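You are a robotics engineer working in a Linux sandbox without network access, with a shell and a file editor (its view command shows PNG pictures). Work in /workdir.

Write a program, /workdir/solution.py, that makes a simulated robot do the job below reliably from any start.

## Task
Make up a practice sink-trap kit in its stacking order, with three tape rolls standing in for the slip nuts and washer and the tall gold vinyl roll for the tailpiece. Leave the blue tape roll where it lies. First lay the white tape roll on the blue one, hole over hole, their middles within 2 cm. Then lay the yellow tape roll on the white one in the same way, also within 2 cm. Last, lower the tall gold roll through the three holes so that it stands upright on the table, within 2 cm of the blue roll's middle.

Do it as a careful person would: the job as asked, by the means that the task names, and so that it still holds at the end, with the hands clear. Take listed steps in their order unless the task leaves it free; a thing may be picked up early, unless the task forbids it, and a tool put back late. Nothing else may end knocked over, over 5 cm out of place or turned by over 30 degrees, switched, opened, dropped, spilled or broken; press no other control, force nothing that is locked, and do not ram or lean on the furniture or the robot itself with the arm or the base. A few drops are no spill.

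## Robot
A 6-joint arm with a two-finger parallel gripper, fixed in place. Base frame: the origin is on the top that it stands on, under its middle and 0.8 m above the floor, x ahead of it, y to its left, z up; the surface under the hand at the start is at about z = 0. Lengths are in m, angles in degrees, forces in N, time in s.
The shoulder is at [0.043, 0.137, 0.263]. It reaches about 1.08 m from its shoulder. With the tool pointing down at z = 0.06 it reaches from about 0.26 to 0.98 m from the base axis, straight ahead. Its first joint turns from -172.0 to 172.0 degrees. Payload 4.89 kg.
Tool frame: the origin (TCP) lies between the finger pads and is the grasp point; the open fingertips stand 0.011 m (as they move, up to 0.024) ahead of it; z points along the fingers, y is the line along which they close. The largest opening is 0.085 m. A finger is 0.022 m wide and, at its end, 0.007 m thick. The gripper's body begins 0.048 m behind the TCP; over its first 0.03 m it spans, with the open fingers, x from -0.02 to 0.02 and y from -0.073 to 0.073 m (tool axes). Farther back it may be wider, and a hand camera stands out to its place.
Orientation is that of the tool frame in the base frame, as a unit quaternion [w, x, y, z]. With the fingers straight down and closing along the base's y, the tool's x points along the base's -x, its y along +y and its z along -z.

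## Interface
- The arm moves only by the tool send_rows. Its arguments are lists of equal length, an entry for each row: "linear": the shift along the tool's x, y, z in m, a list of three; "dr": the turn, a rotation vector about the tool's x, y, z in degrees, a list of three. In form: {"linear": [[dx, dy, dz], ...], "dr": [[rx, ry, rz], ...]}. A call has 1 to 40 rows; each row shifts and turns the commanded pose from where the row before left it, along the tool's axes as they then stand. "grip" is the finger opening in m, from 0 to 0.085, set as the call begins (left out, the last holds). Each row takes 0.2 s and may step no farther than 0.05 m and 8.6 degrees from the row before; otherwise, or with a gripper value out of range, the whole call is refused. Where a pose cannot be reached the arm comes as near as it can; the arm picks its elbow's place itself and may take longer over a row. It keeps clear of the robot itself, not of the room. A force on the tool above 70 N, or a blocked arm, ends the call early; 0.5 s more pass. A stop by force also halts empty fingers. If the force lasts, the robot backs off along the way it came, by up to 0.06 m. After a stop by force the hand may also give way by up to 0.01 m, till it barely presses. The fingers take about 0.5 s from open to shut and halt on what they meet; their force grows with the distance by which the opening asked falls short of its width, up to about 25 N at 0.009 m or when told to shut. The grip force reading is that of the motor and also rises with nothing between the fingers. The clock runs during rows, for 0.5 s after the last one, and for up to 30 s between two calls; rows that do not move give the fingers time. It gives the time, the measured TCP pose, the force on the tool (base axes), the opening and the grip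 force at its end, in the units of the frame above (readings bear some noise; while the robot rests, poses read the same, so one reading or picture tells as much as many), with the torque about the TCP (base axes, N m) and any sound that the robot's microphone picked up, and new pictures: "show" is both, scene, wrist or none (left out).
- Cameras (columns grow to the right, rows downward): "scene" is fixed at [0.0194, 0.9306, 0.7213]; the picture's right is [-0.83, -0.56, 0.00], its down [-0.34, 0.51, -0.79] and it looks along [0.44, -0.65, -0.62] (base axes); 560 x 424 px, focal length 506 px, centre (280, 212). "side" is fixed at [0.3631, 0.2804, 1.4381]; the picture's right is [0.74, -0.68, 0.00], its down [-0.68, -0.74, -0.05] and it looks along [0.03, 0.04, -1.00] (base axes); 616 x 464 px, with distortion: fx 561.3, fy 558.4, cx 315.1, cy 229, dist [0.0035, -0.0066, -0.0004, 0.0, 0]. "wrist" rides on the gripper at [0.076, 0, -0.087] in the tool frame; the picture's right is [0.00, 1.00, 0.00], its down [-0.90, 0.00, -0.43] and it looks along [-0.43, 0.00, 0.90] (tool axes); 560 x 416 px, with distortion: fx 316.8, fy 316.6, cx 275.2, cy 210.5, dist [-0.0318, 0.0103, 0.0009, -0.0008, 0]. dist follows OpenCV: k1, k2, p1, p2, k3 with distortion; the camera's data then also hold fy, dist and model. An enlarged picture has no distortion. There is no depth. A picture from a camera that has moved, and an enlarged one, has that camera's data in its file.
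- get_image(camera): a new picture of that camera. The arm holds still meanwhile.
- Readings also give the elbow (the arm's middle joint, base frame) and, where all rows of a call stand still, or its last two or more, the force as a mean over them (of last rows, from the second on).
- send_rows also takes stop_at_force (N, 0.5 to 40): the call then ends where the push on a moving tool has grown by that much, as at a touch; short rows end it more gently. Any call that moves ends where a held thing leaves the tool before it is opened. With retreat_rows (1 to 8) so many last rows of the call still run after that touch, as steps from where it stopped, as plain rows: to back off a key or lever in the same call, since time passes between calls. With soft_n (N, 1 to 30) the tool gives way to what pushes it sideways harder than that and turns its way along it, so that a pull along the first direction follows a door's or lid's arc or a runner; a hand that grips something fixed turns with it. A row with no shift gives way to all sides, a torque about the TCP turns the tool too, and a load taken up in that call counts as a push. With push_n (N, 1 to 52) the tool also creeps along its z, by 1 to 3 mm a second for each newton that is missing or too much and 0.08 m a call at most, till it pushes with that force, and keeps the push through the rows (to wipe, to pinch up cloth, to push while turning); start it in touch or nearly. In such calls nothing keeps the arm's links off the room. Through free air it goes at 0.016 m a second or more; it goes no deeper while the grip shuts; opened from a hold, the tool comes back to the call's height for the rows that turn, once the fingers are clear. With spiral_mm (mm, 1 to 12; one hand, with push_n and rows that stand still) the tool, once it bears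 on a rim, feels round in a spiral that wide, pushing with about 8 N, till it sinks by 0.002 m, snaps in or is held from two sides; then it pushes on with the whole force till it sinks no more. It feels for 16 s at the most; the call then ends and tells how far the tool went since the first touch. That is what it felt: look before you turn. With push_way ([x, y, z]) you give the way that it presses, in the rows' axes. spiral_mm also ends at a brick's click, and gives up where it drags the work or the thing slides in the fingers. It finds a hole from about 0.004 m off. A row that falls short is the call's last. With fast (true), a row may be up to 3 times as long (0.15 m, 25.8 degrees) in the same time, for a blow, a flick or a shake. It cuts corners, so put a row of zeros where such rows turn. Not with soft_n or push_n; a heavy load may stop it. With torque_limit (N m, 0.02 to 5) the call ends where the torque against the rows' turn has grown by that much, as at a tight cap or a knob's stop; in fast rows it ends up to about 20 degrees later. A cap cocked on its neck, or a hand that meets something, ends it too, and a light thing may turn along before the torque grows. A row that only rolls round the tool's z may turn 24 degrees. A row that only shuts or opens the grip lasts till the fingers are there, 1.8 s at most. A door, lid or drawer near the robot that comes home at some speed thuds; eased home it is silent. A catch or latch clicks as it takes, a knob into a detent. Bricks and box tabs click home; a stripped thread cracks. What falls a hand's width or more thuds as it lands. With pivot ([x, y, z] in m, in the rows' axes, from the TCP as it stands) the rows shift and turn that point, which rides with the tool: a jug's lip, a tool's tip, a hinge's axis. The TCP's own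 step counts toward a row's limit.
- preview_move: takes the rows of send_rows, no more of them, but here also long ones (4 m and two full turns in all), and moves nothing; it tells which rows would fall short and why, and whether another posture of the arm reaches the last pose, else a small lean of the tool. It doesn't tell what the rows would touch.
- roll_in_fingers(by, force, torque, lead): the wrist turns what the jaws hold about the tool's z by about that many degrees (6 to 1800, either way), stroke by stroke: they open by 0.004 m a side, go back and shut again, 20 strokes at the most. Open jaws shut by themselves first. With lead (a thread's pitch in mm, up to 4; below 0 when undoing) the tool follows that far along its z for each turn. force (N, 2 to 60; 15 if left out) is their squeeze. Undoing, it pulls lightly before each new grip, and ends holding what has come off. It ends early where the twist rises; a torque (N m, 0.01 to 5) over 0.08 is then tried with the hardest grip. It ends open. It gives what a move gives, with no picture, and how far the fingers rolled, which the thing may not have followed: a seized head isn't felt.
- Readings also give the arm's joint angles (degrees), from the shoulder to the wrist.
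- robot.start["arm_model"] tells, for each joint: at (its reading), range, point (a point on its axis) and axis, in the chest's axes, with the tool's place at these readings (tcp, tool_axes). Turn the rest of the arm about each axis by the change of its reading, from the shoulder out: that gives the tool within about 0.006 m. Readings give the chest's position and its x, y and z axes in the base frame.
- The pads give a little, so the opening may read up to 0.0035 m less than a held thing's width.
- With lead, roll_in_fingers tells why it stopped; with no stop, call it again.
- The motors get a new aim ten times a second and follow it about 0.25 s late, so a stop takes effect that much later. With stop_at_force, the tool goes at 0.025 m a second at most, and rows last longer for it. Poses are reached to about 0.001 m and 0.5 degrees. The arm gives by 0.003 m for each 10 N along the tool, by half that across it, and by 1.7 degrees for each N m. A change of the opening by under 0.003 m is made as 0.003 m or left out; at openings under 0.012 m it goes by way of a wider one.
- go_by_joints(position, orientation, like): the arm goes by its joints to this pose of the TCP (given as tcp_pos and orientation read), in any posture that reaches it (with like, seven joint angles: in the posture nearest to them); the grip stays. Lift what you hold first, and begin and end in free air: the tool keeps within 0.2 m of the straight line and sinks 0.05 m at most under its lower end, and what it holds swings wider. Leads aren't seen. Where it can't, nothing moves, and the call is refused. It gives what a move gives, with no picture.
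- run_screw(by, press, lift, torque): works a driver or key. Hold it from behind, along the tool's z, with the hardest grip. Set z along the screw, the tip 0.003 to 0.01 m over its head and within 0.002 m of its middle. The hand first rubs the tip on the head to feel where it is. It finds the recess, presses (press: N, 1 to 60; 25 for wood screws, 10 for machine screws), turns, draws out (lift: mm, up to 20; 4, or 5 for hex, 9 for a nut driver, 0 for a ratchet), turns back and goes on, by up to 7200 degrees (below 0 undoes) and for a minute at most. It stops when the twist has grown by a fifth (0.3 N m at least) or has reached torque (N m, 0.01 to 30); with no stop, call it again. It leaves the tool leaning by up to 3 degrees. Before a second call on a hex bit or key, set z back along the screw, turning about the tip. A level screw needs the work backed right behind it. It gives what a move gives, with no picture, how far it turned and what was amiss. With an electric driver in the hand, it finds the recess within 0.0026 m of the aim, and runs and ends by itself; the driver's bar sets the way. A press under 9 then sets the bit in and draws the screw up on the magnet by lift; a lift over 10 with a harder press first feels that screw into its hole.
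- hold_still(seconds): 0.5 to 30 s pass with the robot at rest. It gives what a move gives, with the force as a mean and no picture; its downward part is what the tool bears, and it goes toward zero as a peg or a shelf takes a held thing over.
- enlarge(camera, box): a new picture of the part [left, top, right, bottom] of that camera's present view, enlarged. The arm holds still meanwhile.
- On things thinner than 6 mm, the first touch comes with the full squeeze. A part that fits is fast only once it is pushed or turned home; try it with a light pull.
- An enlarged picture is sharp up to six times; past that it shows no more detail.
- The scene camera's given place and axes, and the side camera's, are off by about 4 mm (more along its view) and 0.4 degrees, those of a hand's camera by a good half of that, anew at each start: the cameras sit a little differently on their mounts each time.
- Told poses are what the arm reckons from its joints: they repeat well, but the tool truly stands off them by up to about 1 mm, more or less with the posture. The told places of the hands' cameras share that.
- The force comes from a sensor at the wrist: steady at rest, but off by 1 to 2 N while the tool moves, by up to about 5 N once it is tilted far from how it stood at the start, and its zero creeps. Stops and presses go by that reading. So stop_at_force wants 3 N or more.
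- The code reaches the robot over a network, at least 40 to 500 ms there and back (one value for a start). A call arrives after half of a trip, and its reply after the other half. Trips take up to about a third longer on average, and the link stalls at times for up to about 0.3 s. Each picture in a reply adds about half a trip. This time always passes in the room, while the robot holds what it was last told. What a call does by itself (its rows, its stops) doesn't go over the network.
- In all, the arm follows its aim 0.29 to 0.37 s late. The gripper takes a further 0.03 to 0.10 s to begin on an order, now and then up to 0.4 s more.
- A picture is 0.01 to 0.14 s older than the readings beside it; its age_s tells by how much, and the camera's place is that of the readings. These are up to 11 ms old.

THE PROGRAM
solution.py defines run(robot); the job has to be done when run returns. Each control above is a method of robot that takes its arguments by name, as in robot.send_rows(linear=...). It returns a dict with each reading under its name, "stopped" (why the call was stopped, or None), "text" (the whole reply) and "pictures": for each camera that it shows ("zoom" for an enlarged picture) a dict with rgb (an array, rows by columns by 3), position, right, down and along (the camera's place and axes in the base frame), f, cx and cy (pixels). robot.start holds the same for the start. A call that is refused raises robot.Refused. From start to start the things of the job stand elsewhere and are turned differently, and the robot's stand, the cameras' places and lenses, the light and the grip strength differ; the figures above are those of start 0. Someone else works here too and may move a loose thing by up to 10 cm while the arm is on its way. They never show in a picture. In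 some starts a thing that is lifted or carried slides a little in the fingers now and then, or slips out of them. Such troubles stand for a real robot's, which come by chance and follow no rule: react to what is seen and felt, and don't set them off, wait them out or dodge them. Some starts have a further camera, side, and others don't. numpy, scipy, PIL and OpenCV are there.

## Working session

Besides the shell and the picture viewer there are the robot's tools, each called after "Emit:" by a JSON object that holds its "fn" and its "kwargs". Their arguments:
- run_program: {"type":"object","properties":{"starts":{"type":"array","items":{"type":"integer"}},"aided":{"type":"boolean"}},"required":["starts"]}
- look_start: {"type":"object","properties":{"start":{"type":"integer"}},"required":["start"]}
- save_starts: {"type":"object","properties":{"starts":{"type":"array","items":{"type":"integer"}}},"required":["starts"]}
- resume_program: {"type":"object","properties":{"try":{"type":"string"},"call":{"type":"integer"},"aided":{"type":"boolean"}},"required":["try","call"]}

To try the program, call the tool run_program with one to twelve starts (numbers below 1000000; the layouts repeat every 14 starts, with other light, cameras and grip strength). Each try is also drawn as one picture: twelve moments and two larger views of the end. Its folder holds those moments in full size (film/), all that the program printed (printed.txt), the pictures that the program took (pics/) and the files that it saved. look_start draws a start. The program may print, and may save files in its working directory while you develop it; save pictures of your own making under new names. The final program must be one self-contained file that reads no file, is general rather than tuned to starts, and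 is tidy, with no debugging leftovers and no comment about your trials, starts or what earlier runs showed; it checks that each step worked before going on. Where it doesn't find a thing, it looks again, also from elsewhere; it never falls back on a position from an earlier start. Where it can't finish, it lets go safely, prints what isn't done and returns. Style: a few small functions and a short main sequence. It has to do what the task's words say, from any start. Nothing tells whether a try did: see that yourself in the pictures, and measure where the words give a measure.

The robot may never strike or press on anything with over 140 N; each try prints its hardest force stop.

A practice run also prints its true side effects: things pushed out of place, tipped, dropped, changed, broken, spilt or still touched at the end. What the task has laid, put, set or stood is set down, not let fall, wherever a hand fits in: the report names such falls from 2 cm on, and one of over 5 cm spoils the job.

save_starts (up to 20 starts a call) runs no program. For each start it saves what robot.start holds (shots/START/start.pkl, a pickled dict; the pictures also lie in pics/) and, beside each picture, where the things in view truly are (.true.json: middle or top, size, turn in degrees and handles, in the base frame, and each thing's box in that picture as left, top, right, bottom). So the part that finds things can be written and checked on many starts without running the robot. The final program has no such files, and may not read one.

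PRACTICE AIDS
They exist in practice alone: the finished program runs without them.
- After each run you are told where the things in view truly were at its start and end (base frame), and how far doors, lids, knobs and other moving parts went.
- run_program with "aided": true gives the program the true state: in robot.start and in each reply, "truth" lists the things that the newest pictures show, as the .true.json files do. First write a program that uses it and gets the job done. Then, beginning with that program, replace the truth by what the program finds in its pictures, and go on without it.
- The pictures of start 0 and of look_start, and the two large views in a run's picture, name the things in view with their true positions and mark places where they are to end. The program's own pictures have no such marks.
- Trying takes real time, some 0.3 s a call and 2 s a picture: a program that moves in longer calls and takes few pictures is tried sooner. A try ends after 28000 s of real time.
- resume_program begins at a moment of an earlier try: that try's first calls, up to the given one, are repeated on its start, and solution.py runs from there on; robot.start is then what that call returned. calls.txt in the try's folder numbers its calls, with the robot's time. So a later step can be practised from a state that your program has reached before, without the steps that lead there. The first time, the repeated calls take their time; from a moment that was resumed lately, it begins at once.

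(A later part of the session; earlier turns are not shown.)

View /workdir/runs/013_start30/film.png

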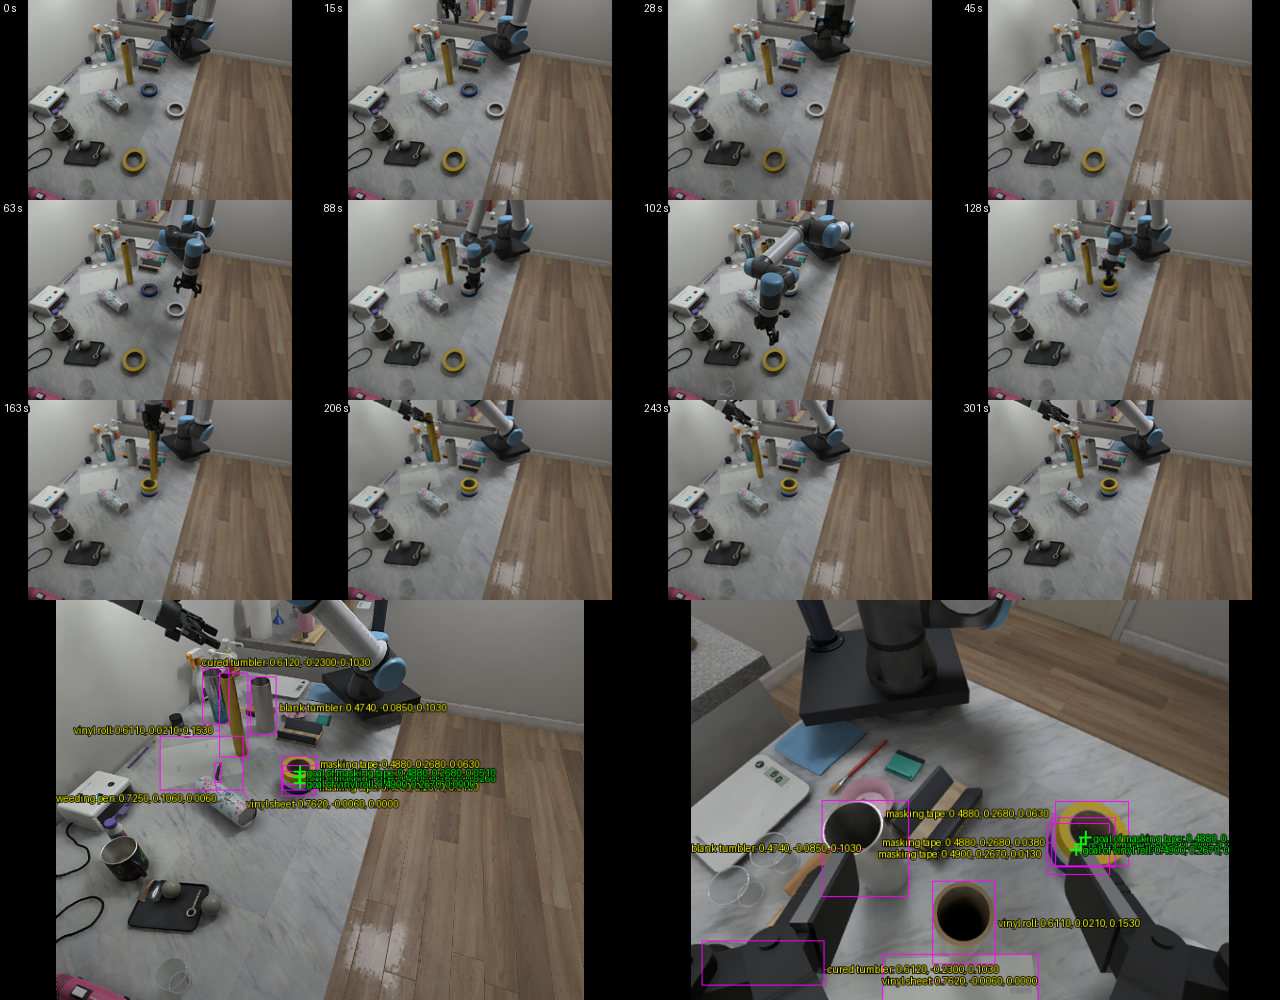

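```bash
cd /workdir && cat mk.sh && cat dev_hook.py && wc -l src.py && sed -n 1,330p src.py
```

```text
cd /workdir
# sh mk.sh dev ['dict(gold=("peek"|"feel_to",(min,max shift),tip))']  -> dev build, optionally with provoked drops
if [ "$1" = dev ]; then cat src.py dev_hook.py | sed "s/_A, _DROP = .*#DROP/_A, _DROP = [], ${2:-dict()}/" > solution.py; else cp src.py solution.py; fi
python3 -m py_compile solution.py


# ================= dev hook =================
import pickle, sys, traceback
_run = run
class _Spy:
    def __init__(self, robot):
        self._r, self.start, self.Refused, self.log, self.pics = robot, robot.start, robot.Refused, [], []
        self.log.append(dict(call="start", stack=[], kw={}, out={k: v for k, v in robot.start.items() if k != "pictures"}))
    def _provoke(self, name, stack, kw):
        arm = _A[0] if _A else None
        if name != "send_rows" or arm is None or not len(arm.load) or arm.held not in _DROP: return None
        where, shift, tip = _DROP[arm.held]
        if where not in stack: return None
        del _DROP[arm.held]
        rng = np.random.default_rng(int(self._r.start["pictures"]["scene"]["rgb"].sum()) + len(_DROP))
        a, d = rng.uniform(0, 6.283), rng.uniform(*shift)
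        if where == "peek":
            n = int(len(kw["linear"]) * rng.uniform(0.3, 0.7)) + 1
            arm.now = self._r.send_rows(linear=kw["linear"][:n], dr=kw["dr"][:n])
        goal = arm.pose + [d * np.cos(a), d * np.sin(a), 0.0 if arm.held == "gold" else 0.03, rng.uniform(-30, 30) * (tip > 0), tip * rng.choice([-1, 1])]
        self._r.send_rows(**arm.rows(arm.line(arm.pose, goal, np.linspace(0, 1, 13)[1:])))
        z = dict(linear=[[0, 0, 0]] * 5, dr=[[0, 0, 0]] * 5)
        self._r.send_rows(grip=0.07 if arm.held == "gold" else 0.044, **z)
        return self._r.send_rows(grip=0, **z)
    def __getattr__(self, name):
        def call(**kw):
            stack = [f.name for f in traceback.extract_stack()[:-1]]
            out = self._provoke(name, stack, kw) or getattr(self._r, name)(**kw)
            stack = stack[stack.index("_main") + 2:] if "_main" in stack else stack
            self.log.append(dict(call=name, stack=stack, kw=kw, out={k: v for k, v in out.items() if k != "pictures"},
                                 pics=out.get("pictures") if _KEEP else None,
                                 things={n: (t.top.copy(), np.array(t.axis)) for n, t in _T[0].things.items()} if _T else {}))
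            return out
        return call
_T, _KEEP = [], True
_A, _DROP = [], {}  #DROP
_ainit = Arm.__init__
def _new_ainit(self, *a):
    _ainit(self, *a); _A[:] = [self]
Arm.__init__ = _new_ainit
_init = Table.__init__
def _new_init(self, *a):
    _init(self, *a); _T[:] = [self]
Table.__init__ = _new_init
def _main(spy):
    _run(spy)
def run(robot):
    spy = _Spy(robot)
    try:
        _main(spy)
    finally:
        pickle.dump(dict(log=spy.log, heights=_T[0].heights.astype("f2") if _T else None), open("log.pkl", "wb"))
860 src.py
"""Lay the white and the yellow tape roll on the blue one and stand the gold roll in their holes.

A pose of the hand is [x, y, z, yaw, lean]: the TCP, the heading of the hand camera, and the
lean of the fingers about their closing line (degrees). Leaning keeps the pads upright, so it
adds reach and takes the arm round obstacles without tilting what is held.
"""
from collections import namedtuple
from contextlib import suppress
from itertools import islice, product

import cv2
import numpy as np
from scipy.ndimage import gaussian_filter1d, map_coordinates, maximum_filter
from scipy.optimize import least_squares
from scipy.spatial import cKDTree
from scipy.spatial.transform import Rotation

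ROLL_RADIUS, ROLL_CORE, ROLL_HOLE, ROLL_HEIGHT = 0.056, 0.041, 0.038, 0.025
ROLL_WALL = (ROLL_RADIUS + ROLL_HOLE) / 2
TUBE_RADIUS, TUBE_HOLE, TUBE_HEIGHT = 0.0225, 0.0183, 0.305
ROLLS = ("blue", "white", "yellow")
ORDER = (*ROLLS, "gold")
# Warmth is log(red / blue), relative to the table: the tape's range, and its step to the card core.
TAPE = {"blue": (-3.0, -0.45, 0.4), "white": (-0.13, 0.11, 0.12), "yellow": (0.9, 4.0, -0.3)}

UP = np.array([0.0, 0.0, 1.0])
OPEN, PLAY = 0.085, 0.026  # the fingers' widest opening, and by how much they open round a thing
TUBE_GRIP = 0.032  # how far below its top the gold roll is held
VIEW_HEIGHT, HOVER = 0.44, 0.14
CENTRED = 0.014  # how far a placed thing may seem to be off its seat
YAWS, LEANS = np.arange(-180.0, 180, 6), np.arange(-44.0, 45, 4)
BLOCKED = 1000  # the cost from which a pose is ruled out
ROUNDS = 10
MAP_CELL, MAP_REACH = 0.01, 1.4
STAND_POLE, STAND_PLATE = (-0.085, -0.16), ((-0.12, -0.22), (0.165, 0.13))
# Balls (x, y, z, radius in the tool frame) that enclose the hand, its box and its camera.
HAND = np.array(
    [(0, side * y, z, r) for y, z, r in ((0.035, 0.006, 0.015), (0.046, -0.025, 0.02), (0.05, -0.06, 0.025))
     for side in (1, -1)]
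    + [(0, 0, z, 0.045) for z in np.arange(-0.08, -0.27, -0.04)]
    + [(-0.042, 0, -0.08, 0.032), (0.085, 0, -0.095, 0.03)])

Thing = namedtuple("Thing", "top axis")  # the middle of its top face, and its axis


class Trouble(Exception):
    """A step did not work out."""


def unit(v):
    return v / np.linalg.norm(v, axis=-1, keepdims=True)


def dot(a, b):
    return np.sum(a * b, axis=-1)


def apart(a, b):
    """The distance between points, seen from above."""
    return np.linalg.norm(np.asarray(a)[..., :2] - np.asarray(b)[..., :2], axis=-1)


def off_segment(points, start, end):
    """The distance of points from the line between start and end."""
    way = end - start
    share = np.clip((points - start) @ way / (way @ way + 1e-9), 0, 1)
    return np.linalg.norm(points - start - share[..., None] * way, axis=-1)


def ramp(value, start, end):
    return np.clip((value - start) / (end - start), 0, 1)


def spokes(count, axis=UP):
    """Unit vectors all round an axis."""
    angle = np.linspace(0, 2 * np.pi, count, endpoint=False)[:, None]
    first = unit(np.cross(axis, [1, 0, 0] if abs(axis[0]) < 0.9 else [0, 1, 0]))
    return np.cos(angle) * first + np.sin(angle) * np.cross(axis, first)


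def frames(poses):
    """The tool's axes, as columns, for poses."""
    turns = Rotation.from_euler("ZY", poses[..., 3:].reshape(-1, 2) * [1, -1], degrees=True)
    return (turns.as_matrix() * [-1, 1, -1]).reshape(*poses.shape[:-1], 3, 3)


def raised(pose, by):
    return pose + [0, 0, by, 0, 0]


# ---------------------------------------------------------------- seeing

class View:
    """A picture that can be read at points of the room."""

    def __init__(self, picture):
        self.picture, self.eye, self.rgb = picture, picture["position"], picture["rgb"]
        logs = np.log(self.rgb.astype(np.float32) + 6)
        warmth, light = logs[..., 0] - logs[..., 2], logs[..., 1]
        grey = (abs(warmth) < 0.25) & (light > np.percentile(light, 40))
        self.warmth = warmth - (np.median(warmth[grey]) if grey.any() else 0)
        self.light = light - np.percentile(light, 70)

    def pixels(self, points):
        p, ray = self.picture, points - self.eye
        depth = np.maximum(ray @ p["along"], 1e-3)
        x, y = ray @ p["right"] / depth, ray @ p["down"] / depth
        k1, k2, p1, p2, k3 = p.get("dist", np.zeros(5))
        q = np.minimum(x * x + y * y, 2)
        gain = 1 + q * (k1 + q * (k2 + q * k3))
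        return (p["cx"] + p["f"] * (x * gain + 2 * p1 * x * y + p2 * (q + 2 * x * x)),
                p["cy"] + p.get("fy", p["f"]) * (y * gain + 2 * p2 * x * y + p1 * (q + 2 * y * y)))

    def read(self, layer, points):
        """A layer's values at points; NaN outside the picture."""
        u, v = self.pixels(points)
        return map_coordinates(layer, [v, u], order=1, cval=np.nan)

    def at_height(self, point, height):
        """The point at this height that shows at the same place."""
        ray = point - self.eye
        return np.r_[self.eye[:2] + ray[:2] * (height - self.eye[2]) / ray[2], height]

    def floor_points(self, height, stride):
        """Points at this height, about one for every stride pixels."""
        p = self.picture
        v, u = np.mgrid[0:self.rgb.shape[0]:stride, 0:self.rgb.shape[1]:stride].reshape(2, -1, 1)
        rays = p["along"] + ((u - p["cx"]) * p["right"] + (v - p["cy"]) * p["down"]) / p["f"]
        rays = rays[rays[:, 2] < -0.1]
        points = self.eye + rays * (height - self.eye[2]) / rays[:, 2:]
        return points[(apart(points, [0, 0]) < 1.3) & (apart(points, [0, 0]) > 0.2)]


def roll_score(view, colour, tops, axis=UP, count=24):
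    """The share of a roll's top face, tape round a card core, that shows at these places."""
    low, high, step = TAPE[colour]
    ring = lambda layer, radius: view.read(layer, tops[..., None, :] + radius * spokes(count, axis))
    tape, core = ring(view.warmth, 0.0475), ring(view.warmth, 0.038)
    match = ramp(tape, low - 0.05, low) * ramp(tape, high + 0.05, high) * ramp(core - tape, step / 4, step)
    if colour == "white":
        light = ring(view.light, 0.0475)
        match *= ramp(light, -0.6, -0.3) * ramp(light - ring(view.light, 0.038), 0, 0.15)
        match *= ramp(light - ring(view.light, 0.062), -0.12, 0.02)
    return np.nan_to_num(match).mean(-1)


def foot_outline(view, feet, axes, angles):
    """Directions across the gold roll, and out of its foot's outline at these angles, as a view shows it."""
    sight = unit(feet - view.eye)
    across, fan = unit(np.cross(axes, sight)), np.radians(angles)[:, None]
    return across, np.sin(fan) * across + np.cos(fan) * np.cross(across, sight)


def tube_score(view, feet, axes=UP):
    """The share of the gold roll's outline that shows if it runs from these feet along these axes."""
    def edge(points, out):
        inner, outer = (view.read(view.warmth, points + TUBE_RADIUS * share * out) for share in (0.6, 1.45))
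        return np.nan_to_num(ramp(inner, 0.3, 0.6) * ramp(inner - outer, 0.1, 0.35))

    feet, axes = feet[..., None, :], axes[..., None, :]
    spine = feet + axes * np.linspace(0.012, TUBE_HEIGHT - 0.012, 12)[:, None]
    across, out = foot_outline(view, feet, axes, [-50, -25, 0, 25, 50])
    slant = np.arccos(abs(dot(axes, unit(feet - view.eye))))[..., None]
    end = feet + axes * TUBE_RADIUS * np.tan(slant / 2)  # seen from the side, the foot's outline is flatter
    return np.minimum(edge(spine, across), edge(spine, -across)).mean(-1) * (0.7 + 0.3 * edge(end, out).mean(-1))


def rim_score(view, tops):
    """The share of the gold roll's open end, a tan rim round a dark hole, that shows at these places."""
    ring = lambda layer, radius: view.read(layer, tops[..., None, :] + radius * spokes(16))
    warmth = ring(view.warmth, 0.0204)
    match = ramp(ring(view.light, 0.0204) - ring(view.light, 0.015), 0.2, 0.6)
    match *= ramp(warmth, 0.05, 0.2) * ramp(warmth, 0.75, 0.55) * ramp(ring(view.light, 0.008), -0.3, -0.7)
    return np.nan_to_num(match).mean(-1)


def best_place(score, places):
    """The middle of the best patch of these places, and its score."""
    if not len(places):
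        return np.zeros(3), 0.0
    scores = score(places)
    patch = (scores >= 0.95 * scores.max()) & (apart(places, places[scores.argmax()]) < 0.04)
    return places[patch].mean(0), scores.max()


def around(point, radius, step):
    x, y = np.meshgrid(*[np.arange(-radius, radius + step / 2, step)] * 2)
    inside = np.hypot(x, y) <= radius
    return point + np.c_[x[inside], y[inside], 0 * x[inside]]


def edge_rays(view, name, thing, span):
    """Rays to the edge between tape and core, or between the gold roll's rim and hole."""
    radius = TUBE_HOLE if name == "gold" else ROLL_CORE
    out = spokes(72, thing.axis)
    points = thing.top + out[:, None] * (radius + np.linspace(-span, span, 33))[:, None]
    if name == "gold":
        profile, least, valid = view.read(view.light, points), 0.3, True
    else:
        low, high, step = TAPE[name]
        tape, light = (view.read(layer, thing.top + 0.049 * out) for layer in (view.warmth, view.light))
        profile, least = -np.minimum((view.read(view.warmth, points) - tape[:, None]) / step, 2.5), 0.7
        valid = (tape > low) & (tape < high) & (light > -1.3)
    slope = np.nan_to_num(gaussian_filter1d(profile, 2, order=1))
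    peak = slope.argmax(1)
    valid &= (peak > 1) & (peak < 31) & (np.clip(slope, 0, None).sum(1) > least)
    return unit(points[np.arange(72), peak][valid] - view.eye), radius


def fit_circle(view, name, thing, free):
    """Fit the first so many of x, y, height and the two tilts of a thing's top to its edge."""
    def moved(d):
        d = np.r_[d, np.zeros(5 - free)]
        return Thing(thing.top + d[:3], unit(thing.axis + [d[3], d[4], 0]))

    def misses(d):
        top, axis = moved(d)
        hits = view.eye + rays * ((top - view.eye) @ axis / (rays @ axis))[:, None]
        return np.r_[np.linalg.norm(hits - top, axis=1) - radius, 0.002 * d[3:]]

    for span in (0.007, 0.006, 0.004, 0.004):
        rays, radius = edge_rays(view, name, thing, span)
        if len(rays) >= 6 * free:
            thing = moved(least_squares(misses, np.zeros(free), loss="cauchy", f_scale=0.0007).x)
    return thing


def stereo_points(left, right, step=0.002):
    """Points of the room from two hand-camera views taken side by side."""
    baseline = np.linalg.norm(right.eye - left.eye)
    across = unit((right.eye - left.eye) * [1, 1, 0])
    ahead = np.cross(UP, across)
    s, t = np.meshgrid(np.arange(-0.72, 0.6, step), np.arange(-0.6, 0.6, step))
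    ground = left.eye * [1, 1, 0] + s[..., None] * across + t[..., None] * ahead
    flat, shown = [], []
    for view in (left, right):
        u, v = np.float32(view.pixels(ground))
        rows, columns = view.rgb.shape[:2]
        flat.append(cv2.remap(view.rgb, u, v, cv2.INTER_LINEAR, borderMode=cv2.BORDER_REPLICATE))
        shown.append((u > 4) & (u < columns - 5) & (v > 3) & (v < 0.59 * rows))  # above the fingers
    used = shown[0].any(1)
    matcher = cv2.StereoSGBM_create(-28, 96, 7, P1=1200, P2=7000, disp12MaxDiff=1, uniquenessRatio=15,
                                    speckleWindowSize=120, speckleRange=1, mode=cv2.STEREO_SGBM_MODE_HH)
    shift = matcher.compute(flat[0][used], flat[1][used]) / 16
    partner = np.clip(np.arange(s.shape[1]) - shift, 0, s.shape[1] - 1).astype(int)
    good = (shift > -28) & (shift * step > -0.8 * baseline) & shown[0][used]
    good &= np.take_along_axis(shown[1][used], partner, 1)
    ground, shift = ground[used][good], shift[good, None] * step
    return ground + (left.eye - ground) * shift / (baseline + shift)


class Table:
    """What is known of the table: the four things, and the height of everything else."""

    def __init__(self):
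        self.things = {}
        self.laid = set()  # what the hand has set down on its seat
        self.homes = []  # where the things were first found
        self.failed = []  # poses at which a grasp failed
        self.skew = np.zeros(3)  # by how much the scene camera misplaces the gold roll
        self.cells = np.stack(np.meshgrid(*[np.arange(-MAP_REACH, MAP_REACH, MAP_CELL)] * 2, indexing="ij"), -1)
        self.heights = np.full(self.cells.shape[:2], -np.inf)

    def add_points(self, points):
        index = np.rint((points[:, :2] + MAP_REACH) / MAP_CELL).astype(int)
        inside = ((index >= 0) & (index < len(self.cells))).all(1)
        cell, z = np.ravel_multi_index(index[inside].T, self.heights.shape), points[inside, 2]
        order = np.lexsort((z, cell))
        cell, z = cell[order], z[order]
        backed = cell[:-5] == cell[5:]  # a height counts once six points of its cell reach it
        np.maximum.at(self.heights.ravel(), cell[:-5][backed], z[:-5][backed])
        self.heights[apart(self.cells, [0, 0]) < 0.27] = -np.inf
        self.heights[((self.cells > STAND_PLATE[0]) & (self.cells < STAND_PLATE[1])).all(-1)] = 0.1

    def distance(self, name, points):
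        """How far points are from a thing's outline, seen from above."""
        top, axis = self.things[name]
        length, radius = (TUBE_HEIGHT, TUBE_RADIUS) if name == "gold" else (0, ROLL_RADIUS)
        return off_segment(points[..., :2], top[:2], (top - length * axis)[:2]) - radius

    def fallen(self, name):
        return name == "gold" and self.things[name].axis[2] < 0.5

    def under(self, name):
        """The cells that a thing takes up in the map."""
        near = self.distance(name, self.cells) < (0.033 if name == "gold" else 0.018)
        return near & (self.heights < self.things[name].top[2] + 0.05)

    def take(self, name):
        """Note that a thing has left its place."""
        self.heights[self.under(name)] = 0
        return self.things.pop(name)

    def obstacles(self, without):
        """A tree of points that fill the clutter and the tape rolls."""
        tall = self.heights > 0.024
        for name in self.things:
            tall &= ~self.under(name)
        levels = [np.c_[self.cells[tall], self.heights[tall] - drop] for drop in np.arange(0, 0.45, 0.015)]
        levels += [thing.top + ROLL_RADIUS * spokes(24, thing.axis) for name, thing in self.things.items()
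                   if name in ROLLS and name not in without]
        points = np.vstack(levels)
        return cKDTree(points[points[:, 2] > 0])

    def resting_height(self, name, top):
        """How high a tape roll's top is if it lies flat here, on the table or on an earlier roll."""
        return ROLL_HEIGHT + max((thing.top[2] for other, thing in self.things.items()
                                  if other in ROLLS[:ROLLS.index(name)] and apart(thing.top, top) < 0.05), default=0)

    def seat(self, name):
        """Where a thing's top is to be in the finished kit."""
        under = ORDER[:ORDER.index(name)]
        middle = np.mean([self.things[other].top[:2] for other in under], axis=0)
        return np.r_[middle, TUBE_HEIGHT if name == "gold" else (len(under) + 1) * ROLL_HEIGHT]

    def seated(self, name):
        kit = set(ORDER[:ORDER.index(name) + 1])
        if not kit <= (self.laid | {"blue"}) & set(self.things):
            return False
        top, axis = self.things[name]
        return np.linalg.norm(top - self.seat(name)) < CENTRED and axis[2] == 1


# ---------------------------------------------------------------- moving

class Arm:
    """The robot, with a model of its links."""

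    def __init__(self, robot):
        self.robot, self.now = robot, robot.start
```

```bash
cd /workdir && sed -n 330,900p src.py
```

```text
        self.robot, self.now = robot, robot.start
        model = robot.start["arm_model"]
        points, axes, tcp = (np.array(model[key]) for key in ("point", "axis", "tcp"))
        self.base = points[0] + robot.start["chest position"]
        self.upper_arm, self.forearm = np.linalg.norm(np.cross(points[[3, 4]] - points[[1, 3]], axes[1]), axis=1)
        self.offset = (points[5] - points[0]) @ axes[1]
        self.wrist, self.hand = abs(axes[[5, 6]] @ (tcp - points[5]))
        self.load = np.zeros((0, 4))  # balls round what is held
        self.held = self.grasp = None
        self.lost_at = self.base  # where the lower end of the last thing was that slipped out

    @property
    def frame(self):
        return Rotation.from_quat(np.roll(self.now["orientation"], -1)).as_matrix()

    @property
    def pose(self):
        x, y, z = self.frame.T
        return np.r_[self.now["tcp_pos"], np.degrees([np.arctan2(-y[0], y[1]), np.arctan2(-x[2], -z[2])])]

    def to_polar(self, pose):
        """A pose as radius, bearing, height, yaw from the bearing, and lean."""
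        bearing = np.degrees(np.arctan2(*(pose[:2] - self.base[:2])[::-1]))
        return np.array([apart(pose, self.base), bearing, pose[2], (pose[3] - bearing + 195) % 360 - 195, pose[4]])

    def from_polar(self, polar):
        radius, bearing, z, twist, lean = np.asarray(polar, float).T
        return np.stack([self.base[0] + radius * np.cos(np.radians(bearing)),
                         self.base[1] + radius * np.sin(np.radians(bearing)), z, bearing + twist, lean], -1)

    def posture(self, poses):
        """For each pose: balls round hand, load and links, their radii, and a cost for nearing the arm's limits."""
        axes = frames(poses)
        centre = poses[:, :3] - self.hand * axes[..., 2]
        x, y, _ = (centre - self.base).T
        swing = np.arctan2(y, x) - np.arcsin(np.minimum(self.offset / np.hypot(x, y), 1))
        out = np.c_[np.cos(swing), np.sin(swing), 0 * swing]
        side = np.cross(UP, out)
        link = unit(np.cross(axes[..., 2], side))
        wrist = centre - self.wrist * link
        reach, rise = dot(wrist - self.base, out), wrist[:, 2] - self.base[2]
        a, b, c = self.upper_arm, self.forearm, np.hypot(reach, rise)
        bend = np.degrees(np.arccos(np.clip((c * c - a * a - b * b) / (2 * a * b), -1, 1)))
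        lift = np.arctan2(rise, reach) + np.arccos(np.clip((c * c + a * a - b * b) / (2 * a * c), -1, 1))
        elbow = self.base + a * (np.cos(lift)[:, None] * out + np.sin(lift)[:, None] * UP)
        roll = np.degrees(np.arctan2(dot(axes[..., 1], link), dot(axes[..., 1], np.cross(link, axes[..., 2]))))

        held = np.vstack([HAND, self.load])
        balls, radii = [poses[:, None, :3] + held[:, :3] @ axes.transpose(0, 2, 1)], list(held[:, 3])
        for start, end, count, radius in (
                (centre, wrist, 3, 0.05), (wrist + 0.02 * side, wrist - 0.14 * side, 5, 0.055),
                (wrist - 0.12 * side, elbow, 12, 0.05), (elbow + 0.138 * side, self.base + 0.138 * side, 8, 0.062),
                (elbow, elbow + 0.16 * side, 5, 0.07)):
            balls.append(np.linspace(start, end, count, axis=1))
            radii += [radius] * count
        balls, radii = np.concatenate(balls, 1), np.array(radii)
        pole = (apart(balls, STAND_POLE) - radii).min(1)
        possible = (bend > 9) & (bend < 156) & (abs(roll) < 166) & (abs(swing) < np.radians(165)) & (pole > 0.02)
        possible &= abs(dot(axes[..., 2], side)) < 0.88  # short of the wrist's dead point
        possible &= (balls[:, 6:len(HAND), 2] - HAND[6:, 3]).min(1) > 0.005
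        possible &= (balls[:, len(HAND):, 2] > 0.008).all(1)
        limits = np.array([ramp(bend, 25, 9), ramp(bend, 148, 156), ramp(abs(roll), 150, 166), ramp(pole, 0.06, 0.02)])
        return balls, radii, np.where(possible, 3 * np.sum(limits ** 2, axis=0), 10 * BLOCKED)

    def line(self, start, goal, shares):
        a, b = self.to_polar(start), self.to_polar(goal)
        return self.from_polar(a + (b - a) * np.asarray(shares)[:, None])

    def rows(self, poses):
        """The rows that take the tool from where it is through these poses."""
        places = np.vstack([self.now["tcp_pos"], poses[:, :3]])
        turns = Rotation.from_matrix(np.concatenate([[self.frame], frames(poses)]))
        back = turns[:-1].inv()
        return {"linear": back.apply(np.diff(places, axis=0)).tolist(),
                "dr": (back * turns[1:]).as_rotvec(degrees=True).tolist()}

    def send(self, rows, **options):
        self.now = self.robot.send_rows(**rows, **options)
        if len(self.load) and (self.now["finger_gap"] < 0.008 or "left the tool" in self.now["text"]):
            self.lost_at, self.load = self.pose[:3] + self.frame @ self.load[-1, :3], self.load[:0]
            raise Trouble(f"the {self.held} roll slipped out of the fingers")

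    def glide(self, goal, **options):
        """Go straight to a pose, easing in and out; slower with something in the hand."""
        step = 0.025 if len(self.load) else 0.04
        while True:
            way = self.line(self.pose, goal, np.linspace(0, 1, 11))
            rows = self.rows(way[1:])
            count = np.pi / 2 * max(10 * np.linalg.norm(rows["linear"], axis=1).max() / step,
                                    10 * np.linalg.norm(rows["dr"], axis=1).max() / 7)
            share = min(1, 35 / max(count, 1))
            ease = np.sin(np.linspace(0, np.pi / 2, int(count * share) + 3)[1:]) ** 2
            self.send(self.rows(self.line(self.pose, goal, share * np.r_[ease, 1, 1])), **options)
            if reason := self.now["stopped"]:
                back = 0.05 / max(np.linalg.norm(self.pose[:3] - way[0, :3]), 0.05)
                self.send(self.rows(self.line(self.pose, way[0], np.linspace(0, back, 21)[1:])))
                raise Trouble(f"a move was {reason}")
            if share == 1:
                break
        if np.linalg.norm(self.pose[:3] - goal[:3]) > 0.012:
            raise Trouble("the arm fell short of a pose")

    def feel_to(self, goal, step, force):
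        """Creep to a pose, and tell whether something was touched first."""
        count = int(min(np.linalg.norm(goal[:3] - self.pose[:3]) / step, 39)) + 1
        self.send(self.rows(self.line(self.pose, goal, np.linspace(0, 1, count + 1)[1:])), stop_at_force=force)
        return bool(self.now["stopped"])

    def grip(self, opening):
        self.send({"linear": [[0, 0, 0]] * 4, "dr": [[0, 0, 0]] * 4}, grip=opening)
        return self.now["finger_gap"]

    def view(self, camera="wrist"):
        return View(self.robot.get_image(camera=camera)["pictures"][camera])


def pose_costs(arm, table, poses, without=()):
    """How near each pose comes to the gold roll, the clutter and the end of the reach."""
    balls, radii, cost = arm.posture(poses)
    possible = cost < BLOCKED
    gaps = table.obstacles(without).query(balls[possible], distance_upper_bound=0.11)[0] - radii
    cost[possible] += np.sum(np.clip((0.03 - gaps) / 0.015, 0, 4) ** 2 + 30 * ramp(gaps, 0.008, -0.008), axis=1)
    if "gold" in table.things and "gold" not in without:
        top, axis = table.things["gold"]
        gap = (off_segment(balls, top, top - TUBE_HEIGHT * axis) - radii - TUBE_RADIUS).min(1)
        cost += np.clip((0.065 - gap) / 0.015, 0, None) ** 2 + BLOCKED * np.clip((0.02 - gap) / 0.015, 0, None) ** 2
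    return cost


def plan_way(arm, table, goal, dice):
    """The corners of a clear way to a pose: straight if that will do, else the best of many detours."""
    def rate(ways):
        poses = arm.from_polar(np.linspace(ways[:, :-1], ways[:, 1:], 24, axis=2).reshape(-1, 5)).reshape(len(ways), -1, 5)
        steps = np.linalg.norm(np.diff(poses, axis=1) * [1, 1, 1, 0.002, 0.003], axis=2)
        costs = pose_costs(arm, table, poses.reshape(-1, 5)).reshape(len(ways), -1)
        height = 25 * bool(len(arm.load)) * (poses[:, 1:, 2] - ends[:, 2].min())  # a load is best carried low
        return costs, np.sum((costs[:, 1:] + height + 2) * steps, axis=1)

    ends = np.array([arm.to_polar(arm.pose), arm.to_polar(goal)])
    costs = rate(np.linspace(*ends, 4)[None])[0][0]
    if costs.max() <= min(max(costs[0], costs[-1]) + 2, BLOCKED):
        return [goal]
    shares = np.c_[np.zeros(150), dice.uniform([0, 0.5], [0.5, 1], (150, 2)), np.ones(150)]
    ways = ends[0] + shares[..., None] * (ends[1] - ends[0])
    ways[:, 1:3, 2] += dice.uniform(0, 0.35, (150, 1))
    for spread in (1, 1, 0.6, 0.3):
        ways[1:, 1:3] += spread * dice.normal(size=ways[1:, 1:3].shape) * [0.06, 5, 0.05, 12, 0]
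        ways[..., 2] = np.clip(ways[..., 2], ends[:, 2].min(), 0.56)
        costs, totals = rate(ways)
        ways = np.repeat(ways[[totals.argmin()]], 60, axis=0)
    return list(arm.from_polar(ways[0, 1:])) if costs[totals.argmin(), 4:].max() < BLOCKED else []


def travel(arm, table, goal):
    """Go to a pose by a clear way that the arm can follow."""
    dice = np.random.default_rng(0)
    for _ in range(3):
        corners = plan_way(arm, table, goal, dice)
        legs = [arm.line(a, b, np.linspace(0, 1, 14)[1:]) for a, b in zip([arm.pose, *corners], corners)]
        if legs and "would fall short" not in arm.robot.preview_move(**arm.rows(np.vstack(legs)))["text"]:
            for corner in corners:
                arm.glide(corner)
            return
    raise Trouble("there is no clear way for the arm")


# ---------------------------------------------------------------- looking

def spot(view, name):
    """Search a whole view for a thing; give matches and their scores (the gold roll standing, and lying)."""
    if name != "gold":
        top, score = best_place(lambda tops: roll_score(view, name, tops), view.floor_points(ROLL_HEIGHT, 2))
        return [(Thing(top, UP), score)]
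    found = []
    for axis in (UP, *spokes(120)):
        feet = view.floor_points(0 if axis[2] else TUBE_RADIUS, 3)
        middle = view.read(view.warmth, feet + axis * TUBE_HEIGHT * np.array([0.1, 0.5, 0.9])[:, None, None])
        foot, score = best_place(lambda feet: tube_score(view, feet, axis), feet[(middle > 0.5).all(0)])
        found.append((Thing(foot + TUBE_HEIGHT * axis, axis), score))
    standing, lying = found[0], max(found[1:], key=lambda pair: pair[1])
    return [standing, lying] if standing[1] > 0.8 * lying[1] else [lying, standing]


def measure(table, view, name, close=True):
    """Find a thing near its last place; a close view also gives a tape roll's height and tilt."""
    def match(top, axis, radius):
        score = lambda tops: rim_score(view, tops) if name == "gold" else roll_score(view, name, tops, axis)
        top, best = best_place(score, around(top, radius, 0.0025))
        return Thing(top, axis), best

    matches = [match(*table.things[name], 0.13)]
    if close and name != "gold" and matches[0][1] < 0.8:
        tops = [view.at_height(matches[0][0].top, height) for height in (0.025, 0.04, 0.06, 0.08)]
        axes = [UP, *unit(UP + 0.25 * spokes(8)), *unit(UP + 0.55 * spokes(10))]
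        matches.append(max((match(top, axis, 0.03) for top in tops for axis in axes), key=lambda pair: pair[1]))
    found = [thing for thing, score in matches if score > 0.4]
    if not found:
        return False
    thing = found[0]
    if name != "gold":
        thing = max((fit_circle(view, name, guess, 5 if close else 2) for guess in found),
                    key=lambda fit: roll_score(view, name, *fit) + fit.axis[2] / 2)
        height = table.resting_height(name, thing.top)
        if thing.axis[2] > np.cos(np.radians(7)) and (abs(thing.top[2] - height) < 0.017 or not close):
            thing = Thing(view.at_height(thing.top, height), UP)
    table.take(name)
    table.things[name] = fit_circle(view, name, thing, 2)
    return True


def look_down(arm, table, radius, bearing):
    """Map the heights round a place from a pair of views, and give one of them."""
    stand = np.clip(radius - 0.06, 0.47, 0.74)
    lean = np.clip(np.degrees(np.arctan2(radius - stand, VIEW_HEIGHT)) - 6, -22, 20)
    pose = arm.from_polar([stand, bearing, VIEW_HEIGHT, 0, lean])
    shift = np.r_[0.032 * frames(pose)[:, 1], 0, 0]
    travel(arm, table, pose - shift)
    left = arm.view()
    arm.glide(pose + shift)
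    right = arm.view()
    table.add_points(stereo_points(left, right))
    return right


def locate(arm, table, name):
    """Look at a thing's last place from above; tell whether it is there or near."""
    top, axis = table.things[name]
    view = look_down(arm, table, *arm.to_polar(np.r_[top - table.fallen(name) * axis * TUBE_HEIGHT / 2, 0, 0])[:2])
    if not table.fallen(name):
        return measure(table, view, name, close=False)
    table.things[name], score = spot(view, name)[0]
    return score > 0.6


def search(arm, table, name):
    """Find a thing with the fixed cameras, or else from one place after another."""
    def views():
        here = arm.to_polar(arm.pose)[:2]
        yield from (arm.view(camera) for camera in arm.robot.start["pictures"] if camera != "wrist")
        middle = arm.to_polar(np.r_[arm.robot.start["tcp_pos"], 0, 0])[1] + 15
        for station in (here, *product((0.62, 0.9, 0.36), middle + np.array([0, 30, -30]))):
            yield look_down(arm, table, *station)

    table.things.pop(name, None)
    for thing, score in (match for view in views() for match in spot(view, name)):
        if score > 0.45:
            table.things[name] = thing
            if locate(arm, table, name):
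                return
            del table.things[name]
    raise Trouble(f"the {name} roll is not to be found")


def survey(arm, table):
    """Make sure of the four things, from the top of the kit down, and map the heights round them."""
    for name in reversed(ORDER):
        covered = name in table.things and any(
            apart(table.things[upper].top, table.things[name].top) < 0.08 for upper in ROLLS[ORDER.index(name) + 1:])
        if not covered and not (name in table.things and locate(arm, table, name)):
            search(arm, table, name)
    if not table.homes:
        table.homes = [thing.top for thing in table.things.values()]
        bearings = [arm.to_polar(np.r_[top, 0, 0])[1] for top in table.homes]
        for station in ((0.33, np.mean(bearings)), (0.36, min(bearings) - 25), (0.62, min(bearings) - 15)):
            look_down(arm, table, *station)
    watch_tube(arm, table)


def watch_tube(arm, table):
    """Follow the standing gold roll with the scene camera; tell whether it has been moved."""
    def match(tops):
        return np.minimum(rim_score(view, tops), tube_score(view, tops - TUBE_HEIGHT * UP))

    if table.fallen("gold"):
        return False
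    view, top = arm.view("scene"), table.things["gold"].top
    seen, score = best_place(match, around(top + table.skew, 0.14, 0.003))
    if score < 0.5:
        return False
    if apart(seen, top + table.skew) < (0.02 if table.skew.any() else 0.05):
        table.skew = seen - top
        return False
    table.take("gold")
    table.things["gold"] = Thing(seen - table.skew, UP)
    return True


def foot_in_sight(lean):
    """Whether the hand camera sees the foot of a gold roll that is held at this lean."""
    return (lean > -24) & (lean < 14)


def hang(arm):
    """By how many degrees of lean the held gold roll hangs off the vertical, from the edge of its foot."""
    view, tips = arm.view(), np.arange(16, -16, -0.1)
    down = frames(np.c_[np.tile(arm.pose[:4], (len(tips), 1)), tips])[:, None, :, 2]
    feet = arm.pose[:3] + (TUBE_HEIGHT - TUBE_GRIP) * down
    outline = feet + TUBE_RADIUS * foot_outline(view, feet, -down, [-30, -15, 0, 15, 30])[1]
    steps = sum(abs(gaussian_filter1d(view.read(layer, outline), 4, axis=0, order=1)) for layer in (view.warmth, view.light))
    steps = np.nan_to_num(np.median(steps, axis=1))
    first = np.argmax(steps > 0.02)
    return tips[first + steps[first:first + 12].argmax()] if steps[first] > 0.02 else 0


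# ---------------------------------------------------------------- handling

def fingertip_drop(lean):
    """How far the shut fingers reach below the TCP, and a margin."""
    return 0.023 * np.cos(np.radians(lean)) + 0.011 * np.sin(np.radians(abs(lean))) + 0.003


def grasp_poses(name, thing, grasps):
    """Poses for grasps (yaw, lean against the thing's axis, side): on a tape roll's wall, or round the gold roll."""
    yaw, lean, side = np.atleast_2d(grasps).T
    forward = thing.axis[0] * np.cos(np.radians(yaw)) + thing.axis[1] * np.sin(np.radians(yaw))
    poses = np.c_[np.tile(thing.top, (len(yaw), 1)), yaw, np.degrees(np.arctan2(-forward, thing.axis[2]))]
    if name == "gold":
        reach = np.outer(TUBE_GRIP - 0.005 * np.sin(np.radians(abs(lean))), UP)
    else:
        reach = np.c_[0.012 * np.sin(np.radians(lean)), ROLL_WALL * side, ROLL_HEIGHT - fingertip_drop(lean)]
    poses += np.c_[dot(frames(poses), reach[:, None]), 0 * lean, lean]
    poses[:, 2] = np.maximum(poses[:, 2], fingertip_drop(poses[:, 4]) - 0.002)
    return poses


def grasp_costs(arm, table, name, thing, grasps):
    """How awkward grasps are; the pads have to lie along the thing's axis."""
    poses = grasp_poses(name, thing, grasps.reshape(-1, 3))
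    twist = (poses[:, 3] - arm.to_polar(np.r_[thing.top, 0, 0])[1] + 195) % 360 - 180
    near = [other for other, (top, _) in table.things.items() if other == name or apart(top, thing.top) < 0.03]
    cost = pose_costs(arm, table, poses, near) + sum(arm.posture(raised(poses, by))[2] / 2 for by in (0.06, HOVER))
    cost += (poses[:, 4] / 28) ** 2 + (twist / 250) ** 2 + (frames(poses)[..., 1] @ thing.axis / 0.04) ** 2
    cost += 4 * (name == "gold") * ~foot_in_sight(grasps[..., 1].ravel())
    cost += sum(40 * (np.linalg.norm((poses - pose) * [1, 1, 1, 0.001, 0.002], axis=1) < 0.03) for pose in table.failed)
    return cost.reshape(grasps.shape[:-1])


def choose_grasp(arm, table, name, goal):
    """The grasp that suits both the thing's place and its goal, or None."""
    ends, leans = [table.things[name]], LEANS
    if table.fallen(name):  # its top is the end that fell away from where it was lost
        top, axis = ends[0]
        ends = sorted([*ends, Thing(top - TUBE_HEIGHT * axis, -axis)], key=lambda end: -apart(end.top, arm.lost_at))
        leans = 2 * LEANS
    grasps = np.stack(np.meshgrid(YAWS, leans, (-1, 1), indexing="ij"), -1)
    cost = np.array([grasp_costs(arm, table, name, end, grasps) + 60 * rank for rank, end in enumerate(ends)])
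    cost += grasp_costs(arm, table, name, Thing(goal, UP), grasps).min(0)
    end, *grasp = np.unravel_index(cost.argmin(), cost.shape)
    table.things[name] = ends[end]
    return grasps[tuple(grasp)] if cost.min() < BLOCKED / 3 else None


def turn_grasp(arm, table, name, goal):
    """Choose the yaw at which the held thing is best set down; tell whether one will do."""
    grasps = np.array([[yaw, *arm.grasp[1:]] for yaw in YAWS])
    cost = grasp_costs(arm, table, name, Thing(goal, UP), grasps)
    arm.grasp = grasps[cost.argmin()]
    return cost.min() < BLOCKED


def rise(arm, by):
    """Go straight up, as far as the arm reaches."""
    way = np.linspace(arm.pose, raised(arm.pose, by), 12)
    way = way[arm.posture(way)[2] < BLOCKED]
    if len(way):
        arm.glide(way[-1])


def release(arm):
    arm.load = arm.load[:0]
    arm.grip(min(arm.now["finger_gap"] + PLAY, OPEN))
    rise(arm, HOVER)
    arm.grip(OPEN)


def pick(arm, table, name, goal):
    """Take a thing, with a grasp that will do at its goal too, and lift it."""
    for _ in range(5):
        grasp, seen = choose_grasp(arm, table, name, goal), table.things[name]
        if grasp is None:
            raise Trouble(f"there is no clear grasp on the {name} roll")
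        travel(arm, table, raised(grasp_poses(name, seen, grasp)[0], HOVER))
        if not (table.fallen(name) or measure(table, arm.view(), name)):
            raise Trouble(f"the {name} roll is no longer there")
        thing = table.things[name]
        if apart(seen.top, thing.top) < 0.015 and seen.axis @ thing.axis > 0.995 and (
                name == "gold" or not watch_tube(arm, table)):
            break
    else:
        raise Trouble(f"the {name} roll does not stay put")
    pose = grasp_poses(name, thing, grasp)[0]
    width = 2 * TUBE_RADIUS if name == "gold" else ROLL_RADIUS - ROLL_HOLE
    arm.glide(raised(pose, 0.05), grip=width + PLAY)
    arm.feel_to(pose, 0.004, 5)
    if arm.pose[2] - pose[2] > 0.008 or abs(arm.grip(0) - width) > 0.008:
        table.failed.append(pose)
        del table.things[name]
        release(arm)
        raise Trouble(f"the fingers did not shut on the {name} roll")
    if name == "gold":
        balls, radius = np.linspace(thing.top, thing.top - (TUBE_HEIGHT - 0.02) * thing.axis, 10), 0.025
    else:
        balls, radius = thing.top - 0.0125 * thing.axis + 0.045 * spokes(12, thing.axis), 0.015
    arm.load = np.c_[(balls - pose[:3]) @ frames(pose), np.full(len(balls), radius)]
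    arm.held, arm.grasp = name, grasp
    table.laid.discard(name)
    table.take(name)
    arm.glide(raised(pose, HOVER))


def set_down(arm, table, goal, slack):
    """Lower the held thing, which may have slid by the slack, and let it go at its goal; tell whether it got there."""
    for _ in range(3):
        pose = grasp_poses(arm.held, Thing(goal, UP), arm.grasp)[0]
        hover = raised(pose, HOVER if arm.held == "gold" else 0.07)
        travel(arm, table, hover)
        tip = hang(arm) if arm.held == "gold" and foot_in_sight(arm.grasp[1]) else 0
        if abs(tip) < 1.2:
            break
        arm.grasp[1] -= tip
    else:
        return False
    touched = arm.feel_to(raised(pose, 0.006), 0.003, 4) or arm.feel_to(raised(pose, -0.03), 0.001, 3)
    if not touched or arm.pose[2] - pose[2] > slack:
        arm.glide(hover)
        return False
    table.things[arm.held] = Thing(goal, UP)
    release(arm)
    return True


def peek(arm, table, top):
    """Take a view of a tape roll's top past the held thing."""
    yaw, lean, side = arm.grasp
    if arm.held == "gold":
        poses = raised(grasp_poses("gold", Thing(table.seat("gold"), UP), arm.grasp), HOVER)
    else:
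        poses = np.array([np.r_[top - frames(np.r_[top, yaw + turn, lean]) @ [x, 0.03 * side, z], yaw + turn, lean]
                          for turn in (0, 20, -20, 40, -40, 70, -70) for z in (0.15, 0.2) for x in (0.04, 0, 0.08)])
    travel(arm, table, poses[np.argmin(pose_costs(arm, table, poses) + 0.2 * np.arange(len(poses)))])
    return arm.view()


def assemble(arm, table, name):
    """Bring a thing to its seat and check that it sits there."""
    base = ORDER[ORDER.index(name) - 1]
    if table.fallen(name):
        raise Trouble("the gold roll has fallen over")
    pick(arm, table, name, table.seat(name))
    for _ in range(4):
        seen = table.things[base]
        turn_grasp(arm, table, name, table.seat(name))
        view = peek(arm, table, seen.top)
        if not measure(table, view, base, close=name != "gold") or base != "blue" and not table.seated(base):
            raise Trouble(f"the {base} roll is no longer in its place")
        moved = name != "gold" and watch_tube(arm, table) or apart(seen.top, table.things[base].top) > 0.015
        if not moved and set_down(arm, table, table.seat(name), slack=0.06 if name == "gold" else 0.03):
            table.laid.add(name)
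            break
    if not (name in table.laid and measure(table, arm.view(), name) and table.seated(name)):
        raise Trouble(f"the {name} roll did not come to its seat")


def free_places(arm, table, name):
    """Tops for a thing on bare table in the work area, the smoothest and most out of the others' way first."""
    rough = maximum_filter(np.minimum(abs(table.heights), 1), footprint=apart(np.indices((13, 13)).T, [6, 6]) < 6.5)
    free = (rough < 0.024) & (apart(table.cells[..., None, :], table.homes).min(-1) < 0.15)
    places = table.cells[free]
    cost = 30 * rough[free] + apart(places, arm.pose) + 3 * (abs(apart(places, arm.base) - 0.65) > 0.2)
    for other in set(table.things) - {name}:
        cost += 10 * (table.distance(other, places) < 0.1)
        cost -= 3 * np.minimum(off_segment(places, arm.base[:2], table.things[other].top[:2]), 0.22)
    while len(places) and np.isfinite(cost.min()):
        place = places[cost.argmin()]
        yield np.r_[place, TUBE_HEIGHT if name == "gold" else ROLL_HEIGHT]
        cost[apart(places, place) < 0.08] = np.inf


def put_aside(arm, table):
    """Set the held thing down on bare table or, failing that, right where it is."""
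    for goal in islice(free_places(arm, table, arm.held), 8):
        with suppress(Trouble):
            if len(arm.load) and turn_grasp(arm, table, arm.held, goal) and set_down(arm, table, goal, slack=0.06):
                return
    for _ in range(5):
        if not len(arm.load) or arm.feel_to(raised(arm.pose, -0.1), 0.003, 4):
            break
    release(arm)


def clear_way(arm, table, name):
    """Move later things aside that lie on this one or its seat, or bar every grasp; stand a fallen roll up."""
    for other in reversed(ORDER[ORDER.index(name):]):
        if other == name:
            move = table.fallen(name)
        else:
            move = table.distance(other, np.array([table.seat(name), table.things[name].top])).min() < ROLL_RADIUS
            move |= other == "gold" and choose_grasp(arm, table, name, table.seat(name)) is None
        if move:
            pick(arm, table, other, next(free_places(arm, table, other), table.things[other].top))
            put_aside(arm, table)
            survey(arm, table)


def free_hand(arm, table):
    """Leave the hand empty and open above the things."""
    if len(arm.load):
        put_aside(arm, table)
    elif arm.pose[2] < VIEW_HEIGHT - 0.1:
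        release(arm)
    arm.grip(OPEN)


def run(robot):
    arm, table = Arm(robot), Table()
    for _ in range(ROUNDS):
        try:
            free_hand(arm, table)
            survey(arm, table)
            for name in ORDER[1:]:
                if not table.seated(name):
                    clear_way(arm, table, name)
                    assemble(arm, table, name)
            rise(arm, 0.05)
            print("Done: the kit is made up.")
            return
        except (Trouble, robot.Refused) as trouble:
            print("Trouble:", trouble)
    with suppress(Trouble, robot.Refused):
        free_hand(arm, table)
    print("Not done:", ", ".join(f"the {name} roll is not in place" for name in ORDER[1:] if not table.seated(name)))
```

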